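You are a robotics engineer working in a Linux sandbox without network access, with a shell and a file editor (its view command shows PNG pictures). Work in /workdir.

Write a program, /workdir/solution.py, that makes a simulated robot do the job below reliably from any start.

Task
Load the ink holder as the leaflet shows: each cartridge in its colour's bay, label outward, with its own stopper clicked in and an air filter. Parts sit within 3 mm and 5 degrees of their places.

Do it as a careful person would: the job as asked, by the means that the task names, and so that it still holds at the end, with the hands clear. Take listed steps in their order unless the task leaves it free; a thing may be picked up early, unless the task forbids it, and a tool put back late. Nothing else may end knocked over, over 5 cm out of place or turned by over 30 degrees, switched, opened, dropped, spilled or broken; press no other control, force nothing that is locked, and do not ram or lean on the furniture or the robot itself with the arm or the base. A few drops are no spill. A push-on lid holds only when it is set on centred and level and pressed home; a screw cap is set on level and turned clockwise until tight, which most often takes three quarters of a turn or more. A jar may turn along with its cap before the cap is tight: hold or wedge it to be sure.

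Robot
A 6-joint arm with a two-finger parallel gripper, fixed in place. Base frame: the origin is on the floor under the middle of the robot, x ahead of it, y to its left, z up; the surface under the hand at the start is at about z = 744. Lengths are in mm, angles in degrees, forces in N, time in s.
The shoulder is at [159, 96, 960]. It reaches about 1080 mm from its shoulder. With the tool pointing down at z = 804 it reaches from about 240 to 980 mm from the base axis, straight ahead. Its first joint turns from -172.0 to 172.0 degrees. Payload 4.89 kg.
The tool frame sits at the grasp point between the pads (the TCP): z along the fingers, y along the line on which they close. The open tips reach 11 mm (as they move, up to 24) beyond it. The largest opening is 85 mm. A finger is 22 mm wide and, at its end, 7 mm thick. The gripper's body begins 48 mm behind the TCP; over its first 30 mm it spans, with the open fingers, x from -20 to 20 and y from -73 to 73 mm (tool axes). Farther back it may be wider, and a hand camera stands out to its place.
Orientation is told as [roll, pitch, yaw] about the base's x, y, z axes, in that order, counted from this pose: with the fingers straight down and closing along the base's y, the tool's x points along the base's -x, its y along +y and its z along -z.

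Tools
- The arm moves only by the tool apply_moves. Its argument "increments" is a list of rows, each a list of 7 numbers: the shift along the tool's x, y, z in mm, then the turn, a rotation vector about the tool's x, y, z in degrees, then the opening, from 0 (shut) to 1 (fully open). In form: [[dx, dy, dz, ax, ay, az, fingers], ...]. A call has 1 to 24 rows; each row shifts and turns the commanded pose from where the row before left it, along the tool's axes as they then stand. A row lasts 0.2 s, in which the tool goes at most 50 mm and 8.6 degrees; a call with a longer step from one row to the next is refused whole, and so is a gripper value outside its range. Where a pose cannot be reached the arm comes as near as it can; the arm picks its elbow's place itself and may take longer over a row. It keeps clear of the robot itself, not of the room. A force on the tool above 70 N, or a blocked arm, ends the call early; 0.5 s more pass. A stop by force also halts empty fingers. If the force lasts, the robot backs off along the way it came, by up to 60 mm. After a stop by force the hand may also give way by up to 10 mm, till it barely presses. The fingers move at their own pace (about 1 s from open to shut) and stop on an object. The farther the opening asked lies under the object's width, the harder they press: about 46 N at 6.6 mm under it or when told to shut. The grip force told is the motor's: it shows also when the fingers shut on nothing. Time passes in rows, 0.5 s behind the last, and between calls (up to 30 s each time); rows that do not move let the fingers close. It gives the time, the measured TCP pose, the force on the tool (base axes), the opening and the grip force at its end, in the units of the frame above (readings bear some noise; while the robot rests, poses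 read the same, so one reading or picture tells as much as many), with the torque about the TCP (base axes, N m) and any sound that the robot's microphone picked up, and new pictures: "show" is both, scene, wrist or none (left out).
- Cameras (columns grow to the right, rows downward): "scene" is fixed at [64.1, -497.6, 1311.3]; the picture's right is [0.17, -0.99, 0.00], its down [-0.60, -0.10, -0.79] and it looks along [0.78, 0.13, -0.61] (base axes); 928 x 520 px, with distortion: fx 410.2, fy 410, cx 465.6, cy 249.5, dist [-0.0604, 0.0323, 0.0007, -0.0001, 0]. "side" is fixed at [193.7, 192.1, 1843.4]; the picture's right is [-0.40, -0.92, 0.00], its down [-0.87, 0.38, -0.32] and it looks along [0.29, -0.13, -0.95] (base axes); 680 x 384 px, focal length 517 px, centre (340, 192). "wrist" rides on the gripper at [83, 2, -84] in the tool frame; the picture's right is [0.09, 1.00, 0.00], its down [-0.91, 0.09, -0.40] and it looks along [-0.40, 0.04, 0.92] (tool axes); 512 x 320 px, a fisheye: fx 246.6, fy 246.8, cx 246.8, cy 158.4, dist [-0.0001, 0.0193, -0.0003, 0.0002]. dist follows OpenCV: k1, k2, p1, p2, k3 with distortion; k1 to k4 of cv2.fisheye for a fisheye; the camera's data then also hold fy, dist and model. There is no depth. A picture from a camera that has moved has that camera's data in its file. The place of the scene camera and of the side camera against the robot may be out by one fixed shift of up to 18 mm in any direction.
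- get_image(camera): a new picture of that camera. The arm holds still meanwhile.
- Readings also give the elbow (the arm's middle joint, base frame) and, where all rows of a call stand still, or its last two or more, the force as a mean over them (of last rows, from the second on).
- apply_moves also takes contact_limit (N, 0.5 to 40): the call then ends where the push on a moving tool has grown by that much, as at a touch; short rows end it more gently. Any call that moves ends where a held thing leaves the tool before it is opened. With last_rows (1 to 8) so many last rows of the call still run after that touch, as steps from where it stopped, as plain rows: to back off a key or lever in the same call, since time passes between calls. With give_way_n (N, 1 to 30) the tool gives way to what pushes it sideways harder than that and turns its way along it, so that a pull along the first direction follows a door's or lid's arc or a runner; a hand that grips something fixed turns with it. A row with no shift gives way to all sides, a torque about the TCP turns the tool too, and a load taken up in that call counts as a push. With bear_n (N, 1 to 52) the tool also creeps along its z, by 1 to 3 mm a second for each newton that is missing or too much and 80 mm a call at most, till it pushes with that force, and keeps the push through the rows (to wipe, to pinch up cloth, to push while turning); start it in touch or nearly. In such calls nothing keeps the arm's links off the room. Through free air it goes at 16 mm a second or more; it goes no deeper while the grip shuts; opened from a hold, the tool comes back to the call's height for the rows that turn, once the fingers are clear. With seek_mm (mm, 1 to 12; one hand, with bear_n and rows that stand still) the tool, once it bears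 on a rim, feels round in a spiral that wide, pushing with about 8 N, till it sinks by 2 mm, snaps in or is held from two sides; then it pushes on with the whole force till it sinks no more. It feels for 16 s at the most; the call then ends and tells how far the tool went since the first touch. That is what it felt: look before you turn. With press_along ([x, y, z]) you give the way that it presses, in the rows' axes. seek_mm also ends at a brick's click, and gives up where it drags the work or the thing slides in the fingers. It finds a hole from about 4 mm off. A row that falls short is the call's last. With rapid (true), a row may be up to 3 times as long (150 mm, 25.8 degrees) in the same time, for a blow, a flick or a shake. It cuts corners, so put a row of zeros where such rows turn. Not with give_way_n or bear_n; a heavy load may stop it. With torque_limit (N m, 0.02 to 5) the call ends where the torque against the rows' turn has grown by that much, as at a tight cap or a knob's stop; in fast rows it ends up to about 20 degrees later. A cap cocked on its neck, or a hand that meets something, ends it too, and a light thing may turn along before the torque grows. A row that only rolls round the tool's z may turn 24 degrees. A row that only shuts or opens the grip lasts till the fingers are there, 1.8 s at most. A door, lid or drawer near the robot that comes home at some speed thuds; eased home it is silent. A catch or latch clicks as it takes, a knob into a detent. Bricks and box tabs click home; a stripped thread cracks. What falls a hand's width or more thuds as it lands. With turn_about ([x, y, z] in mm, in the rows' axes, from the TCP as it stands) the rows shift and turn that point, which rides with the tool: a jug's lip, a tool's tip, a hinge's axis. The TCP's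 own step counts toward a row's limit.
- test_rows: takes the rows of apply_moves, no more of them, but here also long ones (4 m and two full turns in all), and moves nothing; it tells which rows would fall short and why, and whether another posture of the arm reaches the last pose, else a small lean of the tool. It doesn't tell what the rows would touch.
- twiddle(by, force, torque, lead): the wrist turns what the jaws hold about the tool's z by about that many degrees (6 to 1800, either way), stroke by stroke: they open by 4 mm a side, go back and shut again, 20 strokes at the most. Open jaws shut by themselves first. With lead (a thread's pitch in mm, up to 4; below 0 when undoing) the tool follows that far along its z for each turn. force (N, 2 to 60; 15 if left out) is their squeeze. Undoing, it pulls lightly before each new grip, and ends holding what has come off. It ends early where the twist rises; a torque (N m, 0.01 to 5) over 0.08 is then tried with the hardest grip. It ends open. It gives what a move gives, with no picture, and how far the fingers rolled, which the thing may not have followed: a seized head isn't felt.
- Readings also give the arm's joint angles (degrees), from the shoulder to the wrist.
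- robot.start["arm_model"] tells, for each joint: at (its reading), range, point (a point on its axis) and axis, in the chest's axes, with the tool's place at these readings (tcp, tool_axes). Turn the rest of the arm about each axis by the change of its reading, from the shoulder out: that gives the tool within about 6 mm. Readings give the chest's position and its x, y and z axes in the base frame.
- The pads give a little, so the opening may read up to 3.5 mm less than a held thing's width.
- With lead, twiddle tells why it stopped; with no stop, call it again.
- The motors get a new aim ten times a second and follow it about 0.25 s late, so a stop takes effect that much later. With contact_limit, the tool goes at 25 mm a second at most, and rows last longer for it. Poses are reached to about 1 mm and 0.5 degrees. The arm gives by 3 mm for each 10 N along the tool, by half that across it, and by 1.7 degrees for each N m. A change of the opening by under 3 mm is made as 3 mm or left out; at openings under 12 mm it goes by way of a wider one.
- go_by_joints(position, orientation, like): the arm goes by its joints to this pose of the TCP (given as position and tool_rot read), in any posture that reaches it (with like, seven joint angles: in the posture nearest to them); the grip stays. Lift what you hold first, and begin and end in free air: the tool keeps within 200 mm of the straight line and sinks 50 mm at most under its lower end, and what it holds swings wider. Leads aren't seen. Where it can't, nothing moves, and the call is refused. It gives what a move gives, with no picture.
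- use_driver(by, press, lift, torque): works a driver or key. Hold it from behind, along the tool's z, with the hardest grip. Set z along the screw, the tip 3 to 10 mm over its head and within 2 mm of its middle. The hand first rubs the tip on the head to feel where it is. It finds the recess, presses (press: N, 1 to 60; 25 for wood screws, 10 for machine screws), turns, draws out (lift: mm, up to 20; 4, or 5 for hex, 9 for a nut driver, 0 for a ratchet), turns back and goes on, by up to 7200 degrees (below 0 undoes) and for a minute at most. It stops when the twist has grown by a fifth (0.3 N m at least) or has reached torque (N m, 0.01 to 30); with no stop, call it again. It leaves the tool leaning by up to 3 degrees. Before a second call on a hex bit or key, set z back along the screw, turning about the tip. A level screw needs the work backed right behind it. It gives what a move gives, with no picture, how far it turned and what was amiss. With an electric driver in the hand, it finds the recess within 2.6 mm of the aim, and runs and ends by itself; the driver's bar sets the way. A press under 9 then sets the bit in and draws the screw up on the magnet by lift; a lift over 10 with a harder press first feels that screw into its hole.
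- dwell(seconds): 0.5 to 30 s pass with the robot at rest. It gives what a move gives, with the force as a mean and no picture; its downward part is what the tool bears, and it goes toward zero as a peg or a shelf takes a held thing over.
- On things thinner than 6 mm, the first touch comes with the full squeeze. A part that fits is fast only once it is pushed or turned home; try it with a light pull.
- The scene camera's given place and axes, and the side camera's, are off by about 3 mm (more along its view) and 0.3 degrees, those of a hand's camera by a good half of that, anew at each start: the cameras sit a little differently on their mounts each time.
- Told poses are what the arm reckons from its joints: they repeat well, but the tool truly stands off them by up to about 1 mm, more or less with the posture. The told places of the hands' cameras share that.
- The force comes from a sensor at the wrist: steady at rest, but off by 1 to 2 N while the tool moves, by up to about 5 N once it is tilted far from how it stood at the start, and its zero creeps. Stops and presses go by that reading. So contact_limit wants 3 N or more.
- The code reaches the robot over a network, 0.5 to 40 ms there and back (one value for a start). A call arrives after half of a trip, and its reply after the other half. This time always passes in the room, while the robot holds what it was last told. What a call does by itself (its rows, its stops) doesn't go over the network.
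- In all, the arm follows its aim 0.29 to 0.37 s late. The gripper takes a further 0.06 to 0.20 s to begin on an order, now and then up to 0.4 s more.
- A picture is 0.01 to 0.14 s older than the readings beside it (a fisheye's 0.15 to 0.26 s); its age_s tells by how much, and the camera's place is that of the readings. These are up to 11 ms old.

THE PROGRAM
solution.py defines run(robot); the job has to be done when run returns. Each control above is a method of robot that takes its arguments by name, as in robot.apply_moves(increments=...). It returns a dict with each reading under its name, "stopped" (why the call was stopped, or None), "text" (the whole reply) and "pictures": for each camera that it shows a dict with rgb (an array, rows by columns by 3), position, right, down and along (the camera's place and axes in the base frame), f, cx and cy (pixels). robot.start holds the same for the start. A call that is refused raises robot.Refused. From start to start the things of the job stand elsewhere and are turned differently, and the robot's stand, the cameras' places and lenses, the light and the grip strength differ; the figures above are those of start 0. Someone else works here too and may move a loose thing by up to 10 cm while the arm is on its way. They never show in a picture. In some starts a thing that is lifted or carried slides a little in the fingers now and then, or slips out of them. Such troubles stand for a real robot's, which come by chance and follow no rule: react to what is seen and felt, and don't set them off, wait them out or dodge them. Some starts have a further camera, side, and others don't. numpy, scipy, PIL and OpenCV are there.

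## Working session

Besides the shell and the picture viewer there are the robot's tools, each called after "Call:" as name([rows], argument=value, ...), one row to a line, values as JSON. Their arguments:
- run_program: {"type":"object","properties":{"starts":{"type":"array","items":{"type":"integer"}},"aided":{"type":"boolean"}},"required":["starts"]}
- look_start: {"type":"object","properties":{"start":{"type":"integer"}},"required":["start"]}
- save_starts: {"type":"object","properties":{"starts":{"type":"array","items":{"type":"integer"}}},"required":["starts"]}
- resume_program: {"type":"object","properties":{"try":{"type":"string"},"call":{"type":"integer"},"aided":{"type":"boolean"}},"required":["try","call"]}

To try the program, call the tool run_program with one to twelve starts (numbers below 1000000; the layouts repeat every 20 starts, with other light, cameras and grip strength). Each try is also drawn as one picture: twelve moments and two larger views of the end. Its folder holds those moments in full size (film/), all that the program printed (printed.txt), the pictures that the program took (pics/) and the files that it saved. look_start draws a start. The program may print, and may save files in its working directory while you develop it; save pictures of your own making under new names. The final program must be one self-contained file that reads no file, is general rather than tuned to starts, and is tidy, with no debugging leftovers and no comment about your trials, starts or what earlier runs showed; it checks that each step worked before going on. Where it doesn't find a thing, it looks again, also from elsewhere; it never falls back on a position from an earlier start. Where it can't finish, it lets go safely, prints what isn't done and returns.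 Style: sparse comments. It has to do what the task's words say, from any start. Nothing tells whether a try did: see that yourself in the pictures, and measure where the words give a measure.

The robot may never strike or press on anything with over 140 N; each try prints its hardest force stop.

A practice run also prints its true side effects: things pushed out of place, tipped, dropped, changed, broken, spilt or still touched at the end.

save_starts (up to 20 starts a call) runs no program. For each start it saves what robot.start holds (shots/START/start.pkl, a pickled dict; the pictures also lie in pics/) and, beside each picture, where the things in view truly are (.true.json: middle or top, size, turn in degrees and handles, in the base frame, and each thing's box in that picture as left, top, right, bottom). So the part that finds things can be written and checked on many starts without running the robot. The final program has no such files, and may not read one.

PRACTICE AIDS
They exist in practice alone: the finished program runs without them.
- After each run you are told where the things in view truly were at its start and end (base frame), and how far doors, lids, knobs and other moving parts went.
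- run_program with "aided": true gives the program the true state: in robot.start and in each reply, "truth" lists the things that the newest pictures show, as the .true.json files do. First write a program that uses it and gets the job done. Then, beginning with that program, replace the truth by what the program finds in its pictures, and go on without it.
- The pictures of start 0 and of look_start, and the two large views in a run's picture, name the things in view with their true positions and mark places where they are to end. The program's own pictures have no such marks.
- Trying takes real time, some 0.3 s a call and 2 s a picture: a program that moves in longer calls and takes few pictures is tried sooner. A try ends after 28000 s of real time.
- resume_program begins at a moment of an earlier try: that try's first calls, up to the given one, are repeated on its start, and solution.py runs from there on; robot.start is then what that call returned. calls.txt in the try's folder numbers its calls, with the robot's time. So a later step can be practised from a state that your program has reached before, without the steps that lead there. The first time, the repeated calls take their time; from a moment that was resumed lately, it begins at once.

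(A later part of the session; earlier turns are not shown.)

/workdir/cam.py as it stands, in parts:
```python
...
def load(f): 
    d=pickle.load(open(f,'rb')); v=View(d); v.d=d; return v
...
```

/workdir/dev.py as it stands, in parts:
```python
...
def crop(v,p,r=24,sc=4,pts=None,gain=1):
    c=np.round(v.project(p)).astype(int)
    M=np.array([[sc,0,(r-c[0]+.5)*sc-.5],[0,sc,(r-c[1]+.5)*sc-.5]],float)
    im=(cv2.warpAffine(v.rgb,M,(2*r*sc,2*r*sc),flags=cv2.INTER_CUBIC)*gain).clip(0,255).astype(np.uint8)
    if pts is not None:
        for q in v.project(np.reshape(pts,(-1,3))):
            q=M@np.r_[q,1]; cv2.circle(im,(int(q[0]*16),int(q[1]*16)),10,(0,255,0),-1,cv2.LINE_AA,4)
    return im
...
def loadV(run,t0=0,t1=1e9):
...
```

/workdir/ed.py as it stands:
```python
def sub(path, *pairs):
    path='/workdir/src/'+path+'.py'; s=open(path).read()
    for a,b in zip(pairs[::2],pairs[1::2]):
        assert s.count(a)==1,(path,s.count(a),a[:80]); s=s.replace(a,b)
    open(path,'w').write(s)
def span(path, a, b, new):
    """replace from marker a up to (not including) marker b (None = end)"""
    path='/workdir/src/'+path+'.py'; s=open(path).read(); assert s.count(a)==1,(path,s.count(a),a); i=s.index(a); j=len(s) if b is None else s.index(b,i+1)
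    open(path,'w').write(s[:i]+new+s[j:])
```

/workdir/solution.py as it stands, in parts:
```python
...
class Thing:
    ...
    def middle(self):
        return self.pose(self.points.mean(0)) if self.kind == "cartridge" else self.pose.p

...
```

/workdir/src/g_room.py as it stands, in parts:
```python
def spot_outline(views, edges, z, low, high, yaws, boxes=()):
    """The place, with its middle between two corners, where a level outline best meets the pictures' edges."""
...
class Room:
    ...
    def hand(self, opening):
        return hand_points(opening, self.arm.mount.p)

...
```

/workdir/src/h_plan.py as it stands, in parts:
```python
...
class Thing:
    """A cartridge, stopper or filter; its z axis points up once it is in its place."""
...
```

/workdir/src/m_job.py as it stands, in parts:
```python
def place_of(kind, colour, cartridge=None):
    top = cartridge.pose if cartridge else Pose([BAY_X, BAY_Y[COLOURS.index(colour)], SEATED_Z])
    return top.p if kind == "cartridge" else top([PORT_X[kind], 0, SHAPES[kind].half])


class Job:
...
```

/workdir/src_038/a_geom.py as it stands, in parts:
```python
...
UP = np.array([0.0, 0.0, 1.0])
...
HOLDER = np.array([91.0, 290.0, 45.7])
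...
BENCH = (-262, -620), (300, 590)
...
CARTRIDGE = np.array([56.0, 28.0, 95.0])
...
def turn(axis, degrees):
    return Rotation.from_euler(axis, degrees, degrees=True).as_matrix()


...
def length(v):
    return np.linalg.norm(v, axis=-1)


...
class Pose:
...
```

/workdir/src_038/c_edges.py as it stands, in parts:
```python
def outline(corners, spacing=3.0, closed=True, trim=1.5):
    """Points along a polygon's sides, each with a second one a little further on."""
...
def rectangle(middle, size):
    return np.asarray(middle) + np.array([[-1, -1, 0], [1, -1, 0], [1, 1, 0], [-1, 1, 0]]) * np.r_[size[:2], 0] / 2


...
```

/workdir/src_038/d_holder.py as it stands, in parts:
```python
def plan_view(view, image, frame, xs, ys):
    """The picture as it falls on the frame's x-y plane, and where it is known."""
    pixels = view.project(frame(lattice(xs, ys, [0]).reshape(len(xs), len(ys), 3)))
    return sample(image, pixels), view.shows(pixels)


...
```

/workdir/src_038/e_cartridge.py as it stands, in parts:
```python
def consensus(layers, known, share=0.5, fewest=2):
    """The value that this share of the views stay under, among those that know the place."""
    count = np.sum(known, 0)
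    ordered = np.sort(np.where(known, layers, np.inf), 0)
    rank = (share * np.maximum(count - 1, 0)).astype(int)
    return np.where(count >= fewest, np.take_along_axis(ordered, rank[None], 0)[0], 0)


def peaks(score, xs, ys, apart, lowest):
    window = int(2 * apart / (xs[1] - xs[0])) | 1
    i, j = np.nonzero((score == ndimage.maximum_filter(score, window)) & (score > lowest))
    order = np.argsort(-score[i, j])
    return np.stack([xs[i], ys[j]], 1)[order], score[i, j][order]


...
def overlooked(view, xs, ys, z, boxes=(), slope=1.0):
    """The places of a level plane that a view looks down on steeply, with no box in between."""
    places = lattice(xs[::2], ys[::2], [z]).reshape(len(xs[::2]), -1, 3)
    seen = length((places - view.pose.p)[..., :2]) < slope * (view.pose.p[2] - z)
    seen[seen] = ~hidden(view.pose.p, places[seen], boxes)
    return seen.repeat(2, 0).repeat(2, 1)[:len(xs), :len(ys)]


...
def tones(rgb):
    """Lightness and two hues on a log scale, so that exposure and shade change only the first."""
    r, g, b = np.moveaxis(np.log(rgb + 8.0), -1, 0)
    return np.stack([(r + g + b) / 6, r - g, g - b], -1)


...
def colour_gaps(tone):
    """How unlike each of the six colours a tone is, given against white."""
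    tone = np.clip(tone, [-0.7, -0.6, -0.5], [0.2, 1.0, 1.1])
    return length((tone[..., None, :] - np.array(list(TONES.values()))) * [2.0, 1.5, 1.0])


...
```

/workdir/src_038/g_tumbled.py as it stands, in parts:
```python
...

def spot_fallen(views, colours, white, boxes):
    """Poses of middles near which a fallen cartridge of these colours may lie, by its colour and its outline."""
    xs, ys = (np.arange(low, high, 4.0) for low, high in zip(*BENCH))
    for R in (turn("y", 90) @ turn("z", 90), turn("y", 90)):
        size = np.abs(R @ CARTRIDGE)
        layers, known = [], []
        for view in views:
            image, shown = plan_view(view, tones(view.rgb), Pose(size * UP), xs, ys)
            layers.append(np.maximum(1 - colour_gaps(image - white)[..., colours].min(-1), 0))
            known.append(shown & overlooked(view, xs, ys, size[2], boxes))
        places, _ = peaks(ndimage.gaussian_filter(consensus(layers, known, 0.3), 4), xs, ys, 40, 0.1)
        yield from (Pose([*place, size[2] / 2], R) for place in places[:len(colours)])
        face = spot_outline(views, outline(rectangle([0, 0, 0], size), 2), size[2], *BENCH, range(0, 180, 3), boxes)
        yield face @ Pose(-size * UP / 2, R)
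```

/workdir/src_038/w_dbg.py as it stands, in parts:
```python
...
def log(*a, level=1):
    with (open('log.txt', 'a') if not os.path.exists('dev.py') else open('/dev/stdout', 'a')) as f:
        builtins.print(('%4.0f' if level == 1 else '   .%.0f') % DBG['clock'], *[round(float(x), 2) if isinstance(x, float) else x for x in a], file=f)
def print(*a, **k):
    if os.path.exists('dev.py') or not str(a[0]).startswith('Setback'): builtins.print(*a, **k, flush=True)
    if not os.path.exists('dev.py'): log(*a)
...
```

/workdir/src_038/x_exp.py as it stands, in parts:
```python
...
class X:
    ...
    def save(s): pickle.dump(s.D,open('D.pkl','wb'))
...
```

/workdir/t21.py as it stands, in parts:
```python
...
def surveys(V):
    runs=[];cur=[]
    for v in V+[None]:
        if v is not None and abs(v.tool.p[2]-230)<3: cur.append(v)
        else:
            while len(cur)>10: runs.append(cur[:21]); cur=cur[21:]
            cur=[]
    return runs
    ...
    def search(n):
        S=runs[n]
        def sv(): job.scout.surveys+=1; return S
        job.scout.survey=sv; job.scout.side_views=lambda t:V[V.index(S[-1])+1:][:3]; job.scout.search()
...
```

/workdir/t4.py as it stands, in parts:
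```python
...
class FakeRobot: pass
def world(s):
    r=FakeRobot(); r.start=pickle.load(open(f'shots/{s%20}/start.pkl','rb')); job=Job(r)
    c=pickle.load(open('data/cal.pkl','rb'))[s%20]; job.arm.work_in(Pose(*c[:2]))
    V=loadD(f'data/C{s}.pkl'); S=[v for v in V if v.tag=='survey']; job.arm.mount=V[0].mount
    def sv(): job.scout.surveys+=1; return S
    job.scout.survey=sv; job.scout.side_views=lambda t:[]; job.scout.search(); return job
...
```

Call:
run_program(starts=[562,573,578,561,563,564,568,569,572,577], aided=true)

```text
start 562: the program ran to its end; ended at 1086 s after 439 calls; force stops 0; side effects: none; picture: runs/041_start562/film.png
truly, at the start (base frame, mm): black ink cartridge middle [539.0, 270.0, 786.0], turned 20.0 degrees; air filter middle [699.0, -191.0, 754.0], turned -147.0 degrees; cyan ink cartridge middle [649.0, 359.0, 786.0], turned 69.0 degrees; air filter middle [762.0, -192.0, 748.0], turned 108.0 degrees; magenta ink cartridge middle [530.0, 195.0, 786.0], turned -175.0 degrees; air filter middle [741.0, -375.0, 754.0], turned 167.0 degrees; yellow ink cartridge middle [491.0, 405.0, 786.0], turned -174.0 degrees; air filter middle [551.0, -161.0, 754.0], turned -63.0 degrees; orange ink cartridge middle [732.0, 230.0, 786.0], turned 1.0 degrees; air filter middle [778.0, -234.0, 748.0], turned -160.0 degrees; grey ink cartridge middle [619.0, 234.0, 786.0], turned -164.0 degrees; air filter middle [703.0, -116.0, 754.0], turned 154.0 degrees; black stopper middle [477.0, -59.0, 746.0], turned -172.0 degrees; cyan stopper middle [440.0, 13.0, 746.0], turned 16.0 degrees; magenta stopper middle [504.0, -170.0, 746.0], turned 70.0 degrees; yellow stopper middle [724.0, -298.0, 746.0], turned -149.0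 degrees
truly, at the end (base frame, mm): black ink cartridge middle [465.0, 89.0, 753.0], turned 138.0 degrees; air filter middle [699.0, -191.0, 754.0], turned -147.0 degrees; cyan ink cartridge middle [649.0, 359.0, 786.0], turned 69.0 degrees; air filter middle [762.0, -192.0, 748.0], turned 108.0 degrees; magenta ink cartridge middle [525.0, 207.0, 786.0], turned -173.0 degrees; air filter middle [741.0, -375.0, 754.0], turned 167.0 degrees; yellow ink cartridge middle [491.0, 405.0, 786.0], turned -174.0 degrees; air filter middle [551.0, -161.0, 754.0], turned -63.0 degrees; orange ink cartridge middle [735.0, 230.0, 786.0], turned 2.0 degrees; air filter middle [466.0, -245.0, 748.0], turned 94.0 degrees; grey ink cartridge middle [678.0, 291.0, 753.0], turned -143.0 degrees; air filter middle [703.0, -116.0, 754.0], turned 154.0 degrees; black stopper middle [477.0, -59.0, 746.0], turned -172.0 degrees; cyan stopper middle [440.0, 13.0, 746.0], turned 16.0 degrees; magenta stopper middle [463.0, -171.0, 746.0], turned 170.0 degrees; yellow stopper middle [724.0, -298.0, 746.0], turned -149.0 degrees
Not done: cartridge for black, cyan, magenta, yellow, orange, grey; filter for black, cyan, magenta, yellow, orange, grey; stopper for black, cyan, magenta, yellow, orange, grey.

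start 573: the program ran to its end; ended at 1589 s after 706 calls; force stops 0; side effects: none; picture: runs/041_start573/film.png
truly, at the start (base frame, mm): black ink cartridge middle [690.0, 393.0, 780.0], turned -31.0 degrees; air filter middle [689.0, 10.0, 748.0], turned 63.0 degrees; cyan ink cartridge middle [529.0, 278.0, 780.0], turned -11.0 degrees; air filter middle [766.0, 20.0, 760.0], turned -160.0 degrees; magenta ink cartridge middle [627.0, 286.0, 780.0], turned -88.0 degrees; air filter middle [606.0, -217.0, 748.0], turned 102.0 degrees; yellow ink cartridge middle [566.0, 158.0, 780.0], turned 38.0 degrees; air filter middle [607.0, -125.0, 748.0], turned 4.0 degrees; orange ink cartridge middle [803.0, 441.0, 780.0], turned -175.0 degrees; air filter middle [655.0, -207.0, 748.0], turned -179.0 degrees; grey ink cartridge middle [818.0, 280.0, 780.0], turned 19.0 degrees; air filter middle [655.0, 48.0, 748.0], turned -1.0 degrees; black stopper middle [904.0, -88.0, 740.0], turned 81.0 degrees; cyan stopper middle [673.0, 99.0, 740.0], turned 144.0 degrees; magenta stopper middle [596.0, 24.0, 740.0], turned 123.0 degrees; yellow stopper middle [680.0, -69.0, 740.0], turned -113.0 degrees
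truly, at the end (base frame, mm): black ink cartridge middle [744.0, 202.0, 792.0], turned -86.0 degrees; air filter middle [689.0, 10.0, 748.0], turned 63.0 degrees; cyan ink cartridge middle [747.0, 155.0, 792.0], turned -86.0 degrees; air filter middle [646.0, -26.0, 742.0], turned -172.0 degrees; magenta ink cartridge middle [750.0, 108.0, 792.0], turned -86.0 degrees; air filter middle [606.0, -217.0, 748.0], turned 102.0 degrees; yellow ink cartridge middle [753.0, 60.0, 792.0], turned -86.0 degrees; air filter middle [607.0, -125.0, 748.0], turned 4.0 degrees; orange ink cartridge middle [757.0, 14.0, 792.0], turned -86.0 degrees; air filter middle [655.0, -207.0, 748.0], turned -179.0 degrees; grey ink cartridge middle [759.0, -33.0, 792.0], turned -86.0 degrees; air filter middle [655.0, 48.0, 748.0], turned -1.0 degrees; black stopper middle [626.0, -354.0, 740.0], turned -92.0 degrees; cyan stopper middle [606.0, -53.0, 740.0], turned -86.0 degrees; magenta stopper middle [596.0, 24.0, 740.0], turned 123.0 degrees; yellow stopper middle [680.0, -69.0, 740.0], turned -113.0 degrees
Not done: filter for black, cyan, magenta, yellow, orange, grey; stopper for black, cyan, magenta, yellow, orange, grey.

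start 578: the program ran to its end; ended at 1427 s after 640 calls; force stops 0; side effects: none; picture: runs/041_start578/film.png
truly, at the start (base frame, mm): black ink cartridge middle [643.0, 243.0, 797.0], turned -139.0 degrees; air filter middle [820.0, -51.0, 765.0], turned -136.0 degrees; cyan ink cartridge middle [826.0, 132.0, 797.0], turned -172.0 degrees; air filter middle [807.0, -265.0, 765.0], turned -134.0 degrees; magenta ink cartridge middle [566.0, 73.0, 797.0], turned -90.0 degrees; air filter middle [570.0, -270.0, 765.0], turned -162.0 degrees; yellow ink cartridge middle [664.0, 77.0, 797.0], turned -91.0 degrees; air filter middle [575.0, -22.0, 765.0], turned 17.0 degrees; orange ink cartridge middle [773.0, 253.0, 797.0], turned -156.0 degrees; air filter middle [878.0, -267.0, 765.0], turned 103.0 degrees; grey ink cartridge middle [631.0, 396.0, 797.0], turned -59.0 degrees; air filter middle [626.0, -261.0, 765.0], turned 149.0 degrees; black stopper middle [614.0, -505.0, 757.0], turned 146.0 degrees; cyan stopper middle [563.0, -385.0, 757.0], turned -56.0 degrees; magenta stopper middle [639.0, -44.0, 757.0], turned -77.0 degrees; yellow stopper middle [612.0, -197.0, 757.0], turned 14.0 degrees
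truly, at the end (base frame, mm): black ink cartridge middle [722.0, 34.0, 809.0], turned -89.0 degrees; air filter middle [820.0, -51.0, 765.0], turned -136.0 degrees; cyan ink cartridge middle [722.0, -14.0, 809.0], turned -89.0 degrees; air filter middle [807.0, -265.0, 765.0], turned -134.0 degrees; magenta ink cartridge middle [723.0, -61.0, 809.0], turned -89.0 degrees; air filter middle [570.0, -270.0, 765.0], turned -162.0 degrees; yellow ink cartridge middle [724.0, -108.0, 809.0], turned -89.0 degrees; air filter middle [575.0, -22.0, 765.0], turned 17.0 degrees; orange ink cartridge middle [724.0, -155.0, 809.0], turned -89.0 degrees; air filter middle [878.0, -267.0, 765.0], turned 103.0 degrees; grey ink cartridge middle [725.0, -202.0, 809.0], turned -89.0 degrees; air filter middle [626.0, -261.0, 765.0], turned 149.0 degrees; black stopper middle [614.0, -505.0, 757.0], turned 146.0 degrees; cyan stopper middle [563.0, -385.0, 757.0], turned -56.0 degrees; magenta stopper middle [568.0, -114.0, 757.0], turned -94.0 degrees; yellow stopper middle [569.0, -187.0, 757.0], turned 99.0 degrees
Not done: filter for black, cyan, magenta, yellow, orange, grey; stopper for black, cyan, magenta, yellow, orange, grey.

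start 561: the program ran to its end; ended at 1371 s after 605 calls; force stops 0; side effects: none; picture: runs/041_start561/film.png
truly, at the start (base frame, mm): black ink cartridge middle [604.0, 127.0, 788.0], turned -15.0 degrees; air filter middle [620.0, -154.0, 756.0], turned 85.0 degrees; cyan ink cartridge middle [845.0, 437.0, 788.0], turned -178.0 degrees; air filter middle [894.0, 27.0, 756.0], turned -71.0 degrees; magenta ink cartridge middle [746.0, 459.0, 788.0], turned 65.0 degrees; air filter middle [885.0, 237.0, 756.0], turned 40.0 degrees; yellow ink cartridge middle [556.0, 354.0, 788.0], turned 68.0 degrees; air filter middle [542.0, 97.0, 756.0], turned 26.0 degrees; orange ink cartridge middle [592.0, 223.0, 788.0], turned -12.0 degrees; air filter middle [896.0, -166.0, 756.0], turned -4.0 degrees; grey ink cartridge middle [731.0, 572.0, 788.0], turned 34.0 degrees; air filter middle [811.0, 178.0, 756.0], turned -85.0 degrees; black stopper middle [767.0, -186.0, 748.0], turned -129.0 degrees; cyan stopper middle [745.0, 61.0, 760.0], turned 12.0 degrees; magenta stopper middle [661.0, -245.0, 748.0], turned -135.0 degrees; yellow stopper middle [807.0, -14.0, 748.0], turned 67.0 degrees
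truly, at the end (base frame, mm): black ink cartridge middle [727.0, 299.0, 800.0], turned -84.0 degrees; air filter middle [620.0, -154.0, 756.0], turned 85.0 degrees; cyan ink cartridge middle [731.0, 252.0, 800.0], turned -84.0 degrees; air filter middle [894.0, 27.0, 756.0], turned -71.0 degrees; magenta ink cartridge middle [736.0, 205.0, 800.0], turned -84.0 degrees; air filter middle [818.0, 129.0, 750.0], turned -100.0 degrees; yellow ink cartridge middle [742.0, 159.0, 800.0], turned -84.0 degrees; air filter middle [542.0, 97.0, 756.0], turned 26.0 degrees; orange ink cartridge middle [746.0, 112.0, 800.0], turned -84.0 degrees; air filter middle [896.0, -166.0, 756.0], turned -4.0 degrees; grey ink cartridge middle [751.0, 65.0, 800.0], turned -84.0 degrees; air filter middle [811.0, 178.0, 756.0], turned -85.0 degrees; black stopper middle [624.0, -207.0, 748.0], turned -101.0 degrees; cyan stopper middle [556.0, 464.0, 748.0], turned 3.0 degrees; magenta stopper middle [661.0, -245.0, 748.0], turned -135.0 degrees; yellow stopper middle [607.0, -57.0, 748.0], turned -92.0 degrees
Not done: filter for black, cyan, magenta, yellow, orange, grey; stopper for black, cyan, magenta, yellow, orange, grey.

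start 563: the program ran to its end; ended at 1735 s after 754 calls; force stops 0; side effects: none; picture: runs/041_start563/film.png
truly, at the start (base frame, mm): black ink cartridge middle [515.0, 231.0, 782.0], turned -108.0 degrees; air filter middle [510.0, -9.0, 750.0], turned 179.0 degrees; cyan ink cartridge middle [709.0, 343.0, 782.0], turned 153.0 degrees; air filter middle [758.0, -11.0, 744.0], turned -62.0 degrees; magenta ink cartridge middle [700.0, 202.0, 782.0], turned -73.0 degrees; air filter middle [700.0, -68.0, 750.0], turned -24.0 degrees; yellow ink cartridge middle [422.0, 148.0, 782.0], turned -84.0 degrees; air filter middle [509.0, -114.0, 750.0], turned 96.0 degrees; orange ink cartridge middle [801.0, -18.0, 782.0], turned 24.0 degrees; air filter middle [768.0, -232.0, 750.0], turned 114.0 degrees; grey ink cartridge middle [615.0, 431.0, 782.0], turned 23.0 degrees; air filter middle [764.0, -295.0, 750.0], turned 42.0 degrees; black stopper middle [529.0, -418.0, 742.0], turned -87.0 degrees; cyan stopper middle [470.0, -141.0, 742.0], turned 93.0 degrees; magenta stopper middle [764.0, -347.0, 742.0], turned 92.0 degrees; yellow stopper middle [696.0, -397.0, 742.0], turned 127.0 degrees
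truly, at the end (base frame, mm): black ink cartridge middle [617.0, 90.0, 794.0], turned -87.0 degrees; air filter middle [510.0, -9.0, 750.0], turned 179.0 degrees; cyan ink cartridge middle [620.0, 43.0, 794.0], turned -88.0 degrees; air filter middle [470.0, 42.0, 744.0], turned 97.0 degrees; magenta ink cartridge middle [621.0, -4.0, 794.0], turned -87.0 degrees; air filter middle [700.0, -68.0, 750.0], turned -24.0 degrees; yellow ink cartridge middle [623.0, -51.0, 794.0], turned -88.0 degrees; air filter middle [509.0, -114.0, 750.0], turned 96.0 degrees; orange ink cartridge middle [626.0, -98.0, 794.0], turned -88.0 degrees; air filter middle [768.0, -232.0, 750.0], turned 114.0 degrees; grey ink cartridge middle [628.0, -145.0, 794.0], turned -88.0 degrees; air filter middle [764.0, -295.0, 750.0], turned 42.0 degrees; black stopper middle [529.0, -418.0, 742.0], turned -87.0 degrees; cyan stopper middle [470.0, -141.0, 742.0], turned 93.0 degrees; magenta stopper middle [481.0, -382.0, 742.0], turned 100.0 degrees; yellow stopper middle [696.0, -397.0, 742.0], turned 127.0 degrees
Not done: filter for black, cyan, magenta, yellow, orange, grey; stopper for black, cyan, magenta, yellow, orange, grey.

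start 564: the program ran to its end; ended at 1581 s after 724 calls; force stops 0; side effects: none; picture: runs/041_start564/film.png
truly, at the start (base frame, mm): black ink cartridge middle [698.0, 100.0, 792.0], turned -82.0 degrees; air filter middle [619.0, -90.0, 760.0], turned 5.0 degrees; cyan ink cartridge middle [726.0, 195.0, 792.0], turned -102.0 degrees; air filter middle [756.0, -254.0, 760.0], turned -178.0 degrees; magenta ink cartridge middle [639.0, 309.0, 792.0], turned 99.0 degrees; air filter middle [807.0, -471.0, 760.0], turned 11.0 degrees; yellow ink cartridge middle [773.0, 85.0, 792.0], turned 167.0 degrees; air filter middle [584.0, -184.0, 760.0], turned -76.0 degrees; orange ink cartridge middle [867.0, 210.0, 792.0], turned 177.0 degrees; air filter middle [846.0, -295.0, 760.0], turned -35.0 degrees; grey ink cartridge middle [577.0, -11.0, 792.0], turned 64.0 degrees; air filter middle [835.0, -242.0, 760.0], turned 76.0 degrees; black stopper middle [561.0, -476.0, 752.0], turned 56.0 degrees; cyan stopper middle [546.0, -416.0, 752.0], turned 37.0 degrees; magenta stopper middle [571.0, -256.0, 752.0], turned -38.0 degrees; yellow stopper middle [759.0, -152.0, 752.0], turned -63.0 degrees
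truly, at the end (base frame, mm): black ink cartridge middle [702.0, 26.0, 804.0], turned -92.0 degrees; air filter middle [619.0, -90.0, 760.0], turned 5.0 degrees; cyan ink cartridge middle [699.0, -21.0, 804.0], turned -92.0 degrees; air filter middle [756.0, -254.0, 760.0], turned -178.0 degrees; magenta ink cartridge middle [697.0, -68.0, 804.0], turned -92.0 degrees; air filter middle [807.0, -471.0, 760.0], turned 11.0 degrees; yellow ink cartridge middle [696.0, -115.0, 804.0], turned -92.0 degrees; air filter middle [584.0, -184.0, 760.0], turned -76.0 degrees; orange ink cartridge middle [694.0, -162.0, 804.0], turned -92.0 degrees; air filter middle [846.0, -295.0, 760.0], turned -35.0 degrees; grey ink cartridge middle [692.0, -209.0, 804.0], turned -92.0 degrees; air filter middle [835.0, -242.0, 760.0], turned 76.0 degrees; black stopper middle [561.0, -476.0, 752.0], turned 56.0 degrees; cyan stopper middle [526.0, -432.0, 752.0], turned 92.0 degrees; magenta stopper middle [571.0, -256.0, 752.0], turned -38.0 degrees; yellow stopper middle [552.0, 115.0, 752.0], turned -92.0 degrees
Not done: filter for black, cyan, magenta, yellow, orange, grey; stopper for black, cyan, magenta, yellow, orange, grey.

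start 568: the program ran to its end; ended at 1808 s after 780 calls; force stops 0; side effects: none; picture: runs/041_start568/film.png
truly, at the start (base frame, mm): black ink cartridge middle [498.0, 73.0, 787.0], turned 76.0 degrees; air filter middle [515.0, -122.0, 755.0], turned 132.0 degrees; cyan ink cartridge middle [795.0, -17.0, 787.0], turned -136.0 degrees; air filter middle [540.0, -486.0, 755.0], turned -10.0 degrees; magenta ink cartridge middle [690.0, 257.0, 787.0], turned -71.0 degrees; air filter middle [830.0, -598.0, 755.0], turned 41.0 degrees; yellow ink cartridge middle [450.0, -82.0, 787.0], turned 3.0 degrees; air filter middle [838.0, -457.0, 755.0], turned -54.0 degrees; orange ink cartridge middle [640.0, 135.0, 787.0], turned -113.0 degrees; air filter middle [489.0, -317.0, 755.0], turned 110.0 degrees; grey ink cartridge middle [525.0, -1.0, 787.0], turned -146.0 degrees; air filter middle [634.0, -365.0, 755.0], turned -40.0 degrees; black stopper middle [613.0, -249.0, 747.0], turned 85.0 degrees; cyan stopper middle [825.0, -343.0, 747.0], turned -12.0 degrees; magenta stopper middle [822.0, -500.0, 747.0], turned -149.0 degrees; yellow stopper middle [706.0, -343.0, 747.0], turned -108.0 degrees
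truly, at the end (base frame, mm): black ink cartridge middle [660.0, -55.0, 799.0], turned -86.0 degrees; air filter middle [515.0, -122.0, 755.0], turned 132.0 degrees; cyan ink cartridge middle [664.0, -102.0, 799.0], turned -86.0 degrees; air filter middle [540.0, -486.0, 755.0], turned -10.0 degrees; magenta ink cartridge middle [666.0, -149.0, 799.0], turned -86.0 degrees; air filter middle [830.0, -598.0, 755.0], turned 41.0 degrees; yellow ink cartridge middle [670.0, -195.0, 799.0], turned -86.0 degrees; air filter middle [838.0, -457.0, 755.0], turned -54.0 degrees; orange ink cartridge middle [673.0, -242.0, 799.0], turned -86.0 degrees; air filter middle [489.0, -317.0, 755.0], turned 110.0 degrees; grey ink cartridge middle [676.0, -289.0, 799.0], turned -86.0 degrees; air filter middle [634.0, -365.0, 755.0], turned -40.0 degrees; black stopper middle [518.0, -255.0, 748.0], turned 101.0 degrees; cyan stopper middle [565.0, -574.0, 748.0], turned 86.0 degrees; magenta stopper middle [822.0, -500.0, 747.0], turned -149.0 degrees; yellow stopper middle [706.0, -343.0, 747.0], turned -108.0 degrees
Not done: filter for black, cyan, magenta, yellow, orange, grey; stopper for black, cyan, magenta, yellow, orange, grey.

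start 569: the program ran to its end; ended at 1777 s after 754 calls; force stops 0; side effects: none; picture: runs/041_start569/film.png
truly, at the start (base frame, mm): black ink cartridge middle [716.0, 265.0, 779.0], turned -66.0 degrees; air filter middle [815.0, -25.0, 741.0], turned 2.0 degrees; cyan ink cartridge middle [733.0, 357.0, 779.0], turned -92.0 degrees; air filter middle [917.0, -226.0, 747.0], turned 97.0 degrees; magenta ink cartridge middle [843.0, 335.0, 779.0], turned 71.0 degrees; air filter middle [913.0, -315.0, 747.0], turned 172.0 degrees; yellow ink cartridge middle [643.0, 257.0, 779.0], turned 13.0 degrees; air filter middle [807.0, 9.0, 741.0], turned -69.0 degrees; orange ink cartridge middle [829.0, 208.0, 779.0], turned 74.0 degrees; air filter middle [819.0, -400.0, 747.0], turned 15.0 degrees; grey ink cartridge middle [602.0, -23.0, 779.0], turned 44.0 degrees; air filter middle [910.0, -175.0, 747.0], turned 120.0 degrees; black stopper middle [654.0, -377.0, 739.0], turned -18.0 degrees; cyan stopper middle [856.0, -171.0, 739.0], turned 122.0 degrees; magenta stopper middle [893.0, -118.0, 739.0], turned -168.0 degrees; yellow stopper middle [909.0, 1.0, 739.0], turned 74.0 degrees
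truly, at the end (base frame, mm): black ink cartridge middle [737.0, 132.0, 791.0], turned -85.0 degrees; air filter middle [627.0, -321.0, 743.0], turned -37.0 degrees; cyan ink cartridge middle [742.0, 85.0, 791.0], turned -85.0 degrees; air filter middle [917.0, -226.0, 747.0], turned 97.0 degrees; magenta ink cartridge middle [745.0, 38.0, 791.0], turned -85.0 degrees; air filter middle [913.0, -315.0, 747.0], turned 172.0 degrees; yellow ink cartridge middle [749.0, -9.0, 791.0], turned -85.0 degrees; air filter middle [591.0, 102.0, 741.0], turned -80.0 degrees; orange ink cartridge middle [754.0, -56.0, 791.0], turned -85.0 degrees; air filter middle [819.0, -400.0, 747.0], turned 15.0 degrees; grey ink cartridge middle [758.0, -102.0, 791.0], turned -85.0 degrees; air filter middle [910.0, -175.0, 747.0], turned 120.0 degrees; black stopper middle [654.0, -377.0, 739.0], turned -18.0 degrees; cyan stopper middle [856.0, -171.0, 739.0], turned 122.0 degrees; magenta stopper middle [604.0, -124.0, 739.0], turned -87.0 degrees; yellow stopper middle [555.0, 169.0, 739.0], turned -71.0 degrees
Not done: filter for black, cyan, magenta, yellow, orange, grey; stopper for black, cyan, magenta, yellow, orange, grey.

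start 572: the program ran to its end; ended at 1108 s after 454 calls; force stops 0; side effects: none; picture: runs/041_start572/film.png
truly, at the start (base frame, mm): black ink cartridge middle [852.0, 470.0, 797.0], turned 45.0 degrees; air filter middle [855.0, 90.0, 761.0], turned 9.0 degrees; cyan ink cartridge middle [735.0, 288.0, 797.0], turned -5.0 degrees; air filter middle [798.0, 41.0, 765.0], turned -132.0 degrees; magenta ink cartridge middle [627.0, 292.0, 797.0], turned 176.0 degrees; air filter middle [871.0, -131.0, 765.0], turned -140.0 degrees; yellow ink cartridge middle [655.0, 398.0, 797.0], turned 155.0 degrees; air filter middle [611.0, -33.0, 765.0], turned -178.0 degrees; orange ink cartridge middle [825.0, 406.0, 797.0], turned -106.0 degrees; air filter middle [573.0, 39.0, 765.0], turned 149.0 degrees; grey ink cartridge middle [896.0, 225.0, 797.0], turned -144.0 degrees; air filter middle [570.0, -139.0, 765.0], turned 146.0 degrees; black stopper middle [814.0, -332.0, 757.0], turned -161.0 degrees; cyan stopper middle [786.0, -139.0, 757.0], turned 101.0 degrees; magenta stopper middle [738.0, -20.0, 769.0], turned 173.0 degrees; yellow stopper middle [844.0, 17.0, 757.0], turned -163.0 degrees
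truly, at the end (base frame, mm): black ink cartridge middle [199.0, -37.0, 60.0], turned 72.0 degrees; air filter middle [855.0, 90.0, 761.0], turned 9.0 degrees; cyan ink cartridge middle [735.0, 288.0, 797.0], turned -5.0 degrees; air filter middle [798.0, 41.0, 765.0], turned -132.0 degrees; magenta ink cartridge middle [627.0, 292.0, 797.0], turned 176.0 degrees; air filter middle [871.0, -131.0, 765.0], turned -140.0 degrees; yellow ink cartridge middle [659.0, 397.0, 797.0], turned 156.0 degrees; air filter middle [611.0, -33.0, 765.0], turned -178.0 degrees; orange ink cartridge middle [825.0, 406.0, 797.0], turned -106.0 degrees; air filter middle [573.0, 39.0, 765.0], turned 149.0 degrees; grey ink cartridge middle [896.0, 225.0, 797.0], turned -144.0 degrees; air filter middle [570.0, -139.0, 765.0], turned 146.0 degrees; black stopper middle [814.0, -332.0, 757.0], turned -161.0 degrees; cyan stopper middle [576.0, -321.0, 757.0], turned 94.0 degrees; magenta stopper middle [622.0, 76.0, 757.0], turned 178.0 degrees; yellow stopper middle [585.0, 127.0, 757.0], turned -92.0 degrees
Not done: cartridge for black, cyan, magenta, yellow, orange, grey; filter for black, cyan, magenta, yellow, orange, grey; stopper for black, cyan, magenta, yellow, orange, grey.

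start 577: the program ran to its end; ended at 1057 s after 426 calls; force stops 0; side effects: none; picture: runs/041_start577/film.png
truly, at the start (base frame, mm): black ink cartridge middle [628.0, 390.0, 782.0], turned -143.0 degrees; air filter middle [388.0, -204.0, 750.0], turned -164.0 degrees; cyan ink cartridge middle [689.0, 187.0, 782.0], turned -116.0 degrees; air filter middle [656.0, 110.0, 750.0], turned -140.0 degrees; magenta ink cartridge middle [361.0, 273.0, 782.0], turned 176.0 degrees; air filter middle [568.0, -366.0, 750.0], turned 22.0 degrees; yellow ink cartridge middle [425.0, 208.0, 782.0], turned 5.0 degrees; air filter middle [389.0, -306.0, 750.0], turned -32.0 degrees; orange ink cartridge middle [568.0, 275.0, 782.0], turned -19.0 degrees; air filter middle [695.0, -277.0, 750.0], turned 23.0 degrees; grey ink cartridge middle [590.0, 544.0, 782.0], turned -101.0 degrees; air filter middle [522.0, -375.0, 750.0], turned -92.0 degrees; black stopper middle [742.0, -29.0, 742.0], turned -4.0 degrees; cyan stopper middle [720.0, -162.0, 742.0], turned 120.0 degrees; magenta stopper middle [410.0, -123.0, 742.0], turned 25.0 degrees; yellow stopper middle [431.0, 22.0, 742.0], turned 161.0 degrees
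truly, at the end (base frame, mm): 
Not done: cartridge for black, cyan, magenta, yellow, orange, grey; filter for black, cyan, magenta, yellow, orange, grey; stopper for black, cyan, magenta, yellow, orange, grey.
```

```bash
cd /workdir; cp final_038.py solution.py; grep -c CHAOS runs/041_start*/log.txt | sed 's/.*start//; s/.log.txt//' | tr '\n' ' '; echo; for s in 562 577 572; do echo == $s; grep -E "CHAOS|fallen|inspect.*cartr|Setback|TEXT|search" runs/041_start$s/log.txt | sed -n '/CHAOS/,$p' | sed "s/, ('[fs]'.*//" | cut -c1-230 | head -$([ $s = 562 ] && echo 22 || echo 4); done
```

```text
561:3 562:4 563:4 564:4 568:1 569:4 572:2 573:4 577:1 578:4 
== 562
 334 CHAOS drop black [-45.5 211.1 196.3]
 339 Setback: it slipped out of the fingers.
 421 fallen? [-46.1 210.9  50. ] 0.23 [-39.3 205.2  23.4] [ 0.  -0.7 -0.7] None
 421 fallen? [ 34. 312.  14.] 0.50 [ 84.1 348.4  13.9] [0.8 0.6 0. ] [-0.2 -0.  -0.1]
 421 fallen? [ 46. 204.  14.] 0.51 [ 65.3 263.9  25.8] [ 0.4  0.9 -0. ] [-0.6  0.2  0. ]
 421 fallen? [ 48. 318.  14.] 0.50 [ 84.1 348.2  13.8] [0.8 0.6 0. ] [-0.2 -0.  -0.1]
 421 fallen? [ 38. 316.  28.] 0.50 [ 84.1 348.6  13.4] [0.8 0.6 0. ] [-0.2 -0.  -0.1]
 421 fallen? [158. 320.  28.] 0.36 [135.2 265.3  38.6] [-0.  -1.   0.1] None
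 421 fallen? [174. 144.  28.] 0.39 [161.9 147.5  47.5] [ 0.4 -0.2 -0.9] None
 421 search [('c', 'magenta', -98, 216, 95, 0), ('c', 'orange', 106, 260, 95, 0), ('c', 'yellow', -144, 425, 95, 0), ('c', 'cyan', 16, 386, 95, 0), ('c', 'grey', 84, 349, 13, 89), ('c', 'black', 65, 264, 26, 90)
 468   fallen 0.50 [0.  0.4 1.5] [-0.6  0.1  0. ]
 468 inspect True cartridge black [ 65.4 264.3  27.3] tilt 89 head 64  black [ 0.  -1.1  0.9] 90
 492 CHAOS drop black [-16.4 138.3 110. ]
 497 Setback: it slipped out of the fingers.
 582 fallen? [-17.1 137.9  50. ] 0.27 [ 49.3 120.8  25.8] [1. 0. 0.] None
 582 fallen? [ 38. 312.  14.] 0.56 [ 84.9 348.6  13.5] [0.8 0.6 0. ] [-0.2 -0.  -0.1]
 582 fallen? [154. 408.  14.] 0.29 [171.1 438.   34.2] [ 0.  1. -0.] None
 582 fallen? [ 48. 318.  14.] 0.54 [ 84.5 348.7  13.7] [0.8 0.6 0. ] [-0.2 -0.  -0.1]
 582 fallen? [ 38. 312.  28.] 0.56 [ 84.9 348.8  13.9] [0.8 0.6 0. ] [-0.2 -0.  -0.1]
 582 fallen? [ -2. 116.  28.] 0.26 [ 49.4 120.9  26.4] [1. 0. 0.] None
 582 fallen? [174. 134.  28.] 0.26 [176.4 116.6  64.5] [-0.1 -0.9  0.4] [-0.2  0.   0. ]
 582 search [('c', 'magenta', -102, 229, 95, 0), ('c', 'yellow', -144, 425, 95, 0), ('c', 'orange', 106, 261, 95, 0), ('c', 'cyan', 16, 385, 95, 0), ('c', 'grey', 85, 349, 14, 89)
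== 577
 408 CHAOS drop black [  5.5 117.8 146. ]
 413 Setback: it slipped out of the fingers.
 495 fallen? [  5.5 117.6  50. ] 0.29 [ 48.1 118.7  27.5] [ 1. -0. -0.] None
 495 fallen? [  10. -120.   14.] 0.28 [ -48.3 -119.1   17.8] [-1.  -0.  -0.1] None
== 572
 440 CHAOS drop black [-94.9 372.5 194.5]
 534 fallen? [-95.  372.4  50. ] 0.54 [-81.9 345.7  95.2] [-0. -0.  1.] [-0.3  0.1  1.8]
 534 fallen? [-214.  420.   14.] 0.53 [-162.5  439.2   27.7] [0.9 0.4 0. ] [-0.6  0.1  0.2]
 534 fallen? [78. 30. 14.] 0.28 [94.1 41.4 20.9] [ 0.2  0.7 -0.7] None
```

```bash
cd /workdir && python - <<'E'
from PIL import Image
o=Image.new('RGB',(1280,400))
for i,s in enumerate((562,577)): o.paste(Image.open(f'runs/041_start{s}/film.png').crop((640,600,1280,1000)),(640*i,0))
o.save('v/b.png')
E
for s in 562 577; do echo == $s; grep -E "CHAOS|fallen|inspect.*cartr|Setback|TEXT" runs/041_start$s/log.txt | awk '$1>585 && $1<800' | cut -c1-130 | head -14; done
```

```text
== 562
 695 fallen? [-17.1 137.9  50. ] 0.21 [-60.5 117.6  33.8] [-1.  -0.   0.1] None
 695 fallen? [ 42. 316.  14.] 0.57 [ 84.2 348.8  12.9] [ 0.8  0.6 -0. ] [-0.2 -0.  -0.1]
 695 fallen? [150. 376.  14.] 0.24 [137.6 400.3  86.9] [-0.4  0.6  0.7] None
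 695 fallen? [ 48. 318.  14.] 0.57 [ 84.2 348.6  12.8] [ 0.8  0.6 -0. ] [-0.2 -0.  -0.1]
 695 fallen? [ 30. 312.  28.] 0.57 [ 84.4 348.6  12.7] [ 0.8  0.6 -0. ] [-0.2 -0.  -0.1]
 695 fallen? [  2. 112.  28.] 0.36 [  6.4 146.7  31.6] [-0.   1.   0.1] None
 695 fallen? [-62. 204.  28.] 0.51 [-102.7  228.2   95.7] [-0. -0.  1.] None
== 577
 623 fallen? [  5.5 117.6  50. ] 0.30 [ 49.4 120.5  27.5] [1. 0. 0.] None
 623 fallen? [ 10. 124.  14.] 0.32 [-15.9 121.1   2.4] [ 0.1  0.1 -1. ] None
 623 fallen? [78. -4. 14.] 0.28 [102.2  30.1  35.7] [ 0.1  0.8 -0.6] None
 623 fallen? [ -2. 112.  28.] 0.33 [-24.2 107.  120.7] [-0.1 -0.1  1. ] [-0.2 -0.   0. ]
 623 fallen? [214.  82.  28.] 0.32 [203.4 158.2  39.8] [-0.1  1.   0.1] [-0.1 -0.   0. ]
 668   fallen 0.35 [-42.   26.7   4.6] None
 668 inspect False cartridge black [ 49.4 120.5  27.5] tilt 89 head 0 
 749 fallen? [  5.5 117.6  50. ] 0.28 [-45.2 119.5  14.1] [-1.   0.  -0.2] [-0.6  0.1  0.1]
 749 fallen? [  6. 124.  14.] 0.22 [-60.  114.   37.5] [-1. -0.  0.] [-0.  -0.1 -0.2]
 749 fallen? [ 6. 32. 28.] 0.36 [-55.2  44.1  70.3] [-1.   0.  -0.2] [-0.6  0.3  0.2]
 749 fallen? [ 174. -286.   28.] 0.30 [ 206.7 -279.5   10.1] [ 0.6 -0.1 -0.8] None
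 794   fallen 0.30 [ 34.2  20.1 -42. ] None
 794 inspect False cartridge black [-55.2  44.1  70.3] tilt 100 head 180 
```

View /workdir/v/b.png

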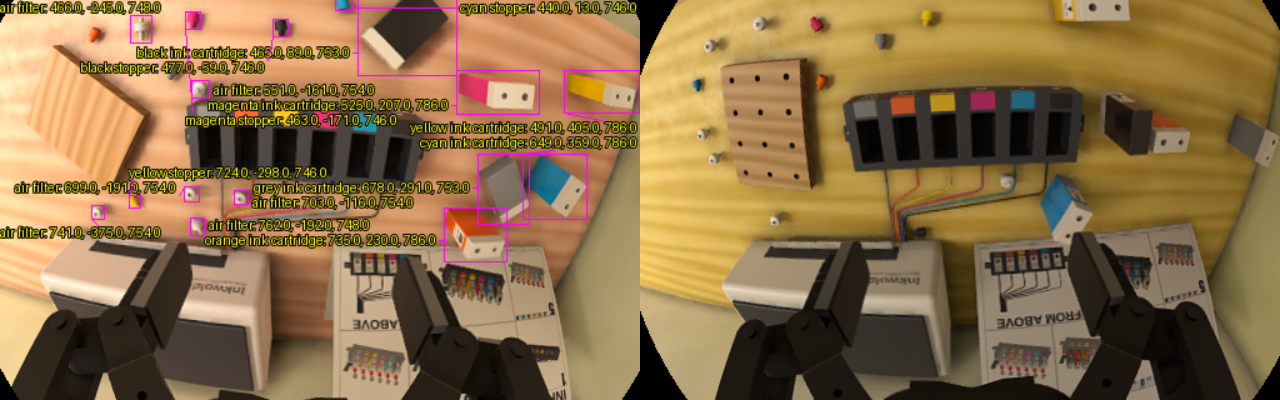

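```bash
cd /workdir && grep -n -A9 "^def peaks" src/*.py | cut -d- -f3-; python - <<'E'
from ed import *
span('g_tumbled','def spot_fallen(',None,'''def spot_fallen(views, colours, white, boxes):
    """Poses of middles near which a fallen cartridge of these colours may lie, by its colour and its outline."""
    xs, ys = (np.arange(low, high, 4.0) for low, high in zip(*BENCH))
    for R in (turn("y", 90) @ turn("z", 90), turn("y", 90), turn("y", 180)):
        size = np.abs(R @ CARTRIDGE)
        layers, known = [], []
        for view in views:
            image, shown = plan_view(view, tones(view.rgb), Pose(size * UP), xs, ys)
            layers.append(np.maximum(1 - colour_gaps(image - white), 0))
            known.append(shown & overlooked(view, xs, ys, size[2], boxes))
        for colour in colours:
            likeness = consensus([layer[..., colour] for layer in layers], known, 0.3)
            places, _ = peaks(ndimage.gaussian_filter(likeness, 4), xs, ys, 40, 0.1)
            on_holder = np.all(np.abs(places) < HOLDER[:2] / 2, 1)
            yield from (Pose([*place, size[2] / 2], R) for place in (*places[on_holder][:1], *places[~on_holder][:3]))
        face = spot_outline(views, outline(rectangle([0, 0, 0], size), 2), size[2], *BENCH, range(0, 180, 3), boxes)
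        yield face @ Pose(-size * UP / 2, R)
''')
E
cat > t25.py <<'E'
from t21 import *
import dev,re
LOG=[]; dev.log=lambda *a,**k:LOG.append(a)
for s in map(int,sys.argv[1:]):
    V=loadV(f'041_start{s}'); runs=surveys(V)
    lines=open(f'runs/041_start{s}/log.txt').read().splitlines()
    done=[(float(l.split()[0]),l.split()[3]) for l in lines if 'DONE cartridge' in l]
    drops=[(float(l.split()[0]),np.array(l[l.index('[')+1:-1].split(),float)) for l in lines if 'CHAOS' in l]
    r=FakeRobot(); r.start=pickle.load(open(f'shots/{s%20}/start.pkl','rb')); job=Job(r); job.scout.note_parts=lambda v:None
    for S in runs[:7]:
        def sv(): job.scout.surveys+=1; return S
        job.room.things=[]
        for t,c in done:
            if t<S[0].clock: th=Thing('cartridge',Pose(place_of('cartridge',c))); th.colour=c; th.done=True; job.room.things.append(th)
        job.hand.losses=[Pose(p) for t,p in drops if t<S[0].clock]
        job.scout.survey=sv; job.scout.side_views=lambda t:V[V.index(S[-1])+1:][:3]; LOG.clear(); t0=time.time(); job.scout.search()
        T={t['name'].split()[0]:t for v in S for t in v.truth if 'cartridge' in t['name']}
        for c,t in T.items():
            if t['tilt']>3:
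                f=min((x for x in job.room.things if x.kind=='cartridge'),key=lambda x:length(x.middle-t['centre']))
                sc=[l[2] for l in LOG if l[0]=='fallen?' and length(l[3]-f.pose.p)<.01]
                print(s,round(S[0].clock),c,t['centre'].round(),t['tilt'],'->',f.colour,'err %.0f'%length(f.middle-t['centre']),round(f.tilt),sc[:1],'%.0fs'%(time.time()-t0))
E
(timeout 570 python t25.py 562 577 572 > /tmp/a.txt 2>&1 & timeout 570 python t25.py 573 578 561 >/tmp/b.txt 2>&1; wait); cat /tmp/a.txt /tmp/b.txt
```

```text
src/e_cartridge.py:11:def peaks(score, xs, ys, apart, lowest):
    window = int(2 * apart / (xs[1] - xs[0])) | 1
    i, j = np.nonzero((score == ndimage.maximum_filter(score, window)) & (score > lowest))
    order = np.argsort(-score[i, j])
    return np.stack([xs[i], ys[j]], 1)[order], score[i, j][order]


def hidden(eye, points, boxes):
    return np.any([box.entry(eye, points) < 1 for box in boxes] + [np.zeros(np.shape(points)[:-1], bool)], 0)

562 348 black [ 44. 221.  27.] 90 -> black err 2 91 ['0.51'] 40s
562 348 grey [ 47. 319.  14.] 90 -> grey err 1 90 ['0.52'] 40s
562 507 black [-61. 205.  28.] 90 -> magenta err 51 0 [] 41s
562 507 grey [ 47. 319.  14.] 90 -> grey err 1 89 ['0.56'] 41s
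562 621 black [-61. 205.  28.] 90 -> magenta err 51 0 [] 43s
562 621 grey [ 47. 319.  14.] 90 -> grey err 1 90 ['0.57'] 43s
562 734 black [-61. 205.  28.] 90 -> black err 1 89 ['0.45'] 44s
562 734 grey [ 47. 319.  14.] 90 -> grey err 1 90 ['0.57'] 44s
562 928 black [-158.  129.   14.] 90 -> black err 1 89 ['0.53'] 42s
562 928 grey [ 47. 319.  14.] 90 -> grey err 1 90 ['0.54'] 42s
572 458 black [-206.  418.   28.] 90 -> black err 1 89 ['0.54'] 30s
572 615 black [-532.  -96. -689.] 90 -> black err 891 90 ['0.29'] 29s
572 738 black [-532.  -96. -689.] 90 -> magenta err 913 0 [] 29s
572 849 black [-532.  -96. -689.] 90 -> magenta err 913 0 [] 28s
572 986 black [-532.  -96. -689.] 90 -> magenta err 913 0 [] 28s
573 576 black [-35. 222.  14.] 90 -> black err 1 90 ['0.49'] 27s
573 738 black [-215.  286.   28.] 90 -> black err 0 90 ['0.49'] 26s
573 850 black [-215.  286.   28.] 90 -> black err 1 89 ['0.50'] 28s
573 1004 black [-177.  347.   28.] 90 -> black err 1 90 ['0.51'] 29s
578 354 black [164. 115.  17.] 92 -> black err 1 93 ['0.49'] 29s
578 605 black [-72. 222.  14.] 90 -> black err 1 89 ['0.49'] 30s
578 844 black [-156.  271.   14.] 90 -> black err 1 90 ['0.55'] 32s
578 844 yellow [-152.  366.   14.] 90 -> yellow err 0 88 ['0.56'] 32s
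561 784 magenta [153.  35.  17.] 93 -> magenta err 2 92 ['0.56'] 17s
561 948 magenta [ 86. 165.  14.] 90 -> magenta err 1 89 ['0.60'] 17s
```

```bash
cd /workdir && md5sum solution.py final_038.py; sed -e "s/if t\['tilt'\]>3:/if t['tilt']>3 or c=='black':/" -e "s/for S in runs\[:7\]:/for S in runs[:4]:/" t25.py > t26.py; cat >> t26.py <<'E'
        print('   found',[(x.colour,x.middle.round(),round(x.tilt)) for x in job.room.things if x.kind=='cartridge' and x.tilt>3])
        if s==562: print('   near',[(l[1].round(),l[2],l[3].round(),l[5]) for l in LOG if l[0]=='fallen?' and length(l[1][:2]-[-61,205])<70])
E
(timeout 570 python t26.py 562 > /tmp/a.txt 2>&1 & timeout 570 python t26.py 577 >/tmp/b.txt 2>&1; wait); cat /tmp/a.txt /tmp/b.txt | sed 's/array//g' | cut -c1-400
```

```text
2c4b7e92294fca158b624592b9ca6f61  solution.py
2c4b7e92294fca158b624592b9ca6f61  final_038.py
562 39 black [-91. 292.  47.] 0 -> black err 0 0 [] 2s
   found []
   near []
562 348 black [ 44. 221.  27.] 90 -> black err 2 91 ['0.51'] 43s
562 348 grey [ 47. 319.  14.] 90 -> grey err 1 90 ['0.52'] 43s
   found [('grey', ([ 48., 318.,  14.]), 90), ('black', ([ 44., 221.,  26.]), 91)]
   near [(([-46., 211.,  50.]), '0.24', ([-40., 209.,  23.]), None)]
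562 507 black [-61. 205.  28.] 90 -> magenta err 51 0 [] 41s
562 507 grey [ 47. 319.  14.] 90 -> grey err 1 89 ['0.56'] 41s
   found [('grey', ([ 48., 319.,  13.]), 89), (None, ([-247.,  443.,   32.]), 95)]
   near [(([-78., 256.,  14.]), '0.21', ([-101.,  229.,   98.]), None)]
562 621 black [-61. 205.  28.] 90 -> magenta err 51 0 [] 43s
562 621 grey [ 47. 319.  14.] 90 -> grey err 1 90 ['0.57'] 43s
   found [('grey', ([ 48., 319.,  13.]), 90), ('black', ([ 170., -275.,   61.]), 90)]
   near [(([-74., 260.,  14.]), '0.26', ([-102.,  227.,    6.]), None), (([-62., 204.,  28.]), '0.51', ([-103.,  228.,   96.]), None)]
577 38 black [ 45. 336.  47.] 0 -> black err 1 0 [] 2s
   found []
   found [('black', ([-13., 208.,  46.]), 179)]
   found [('black', ([-13., 207.,  47.]), 180)]
   found [('black', ([-13., 207.,  47.]), 179)]
```

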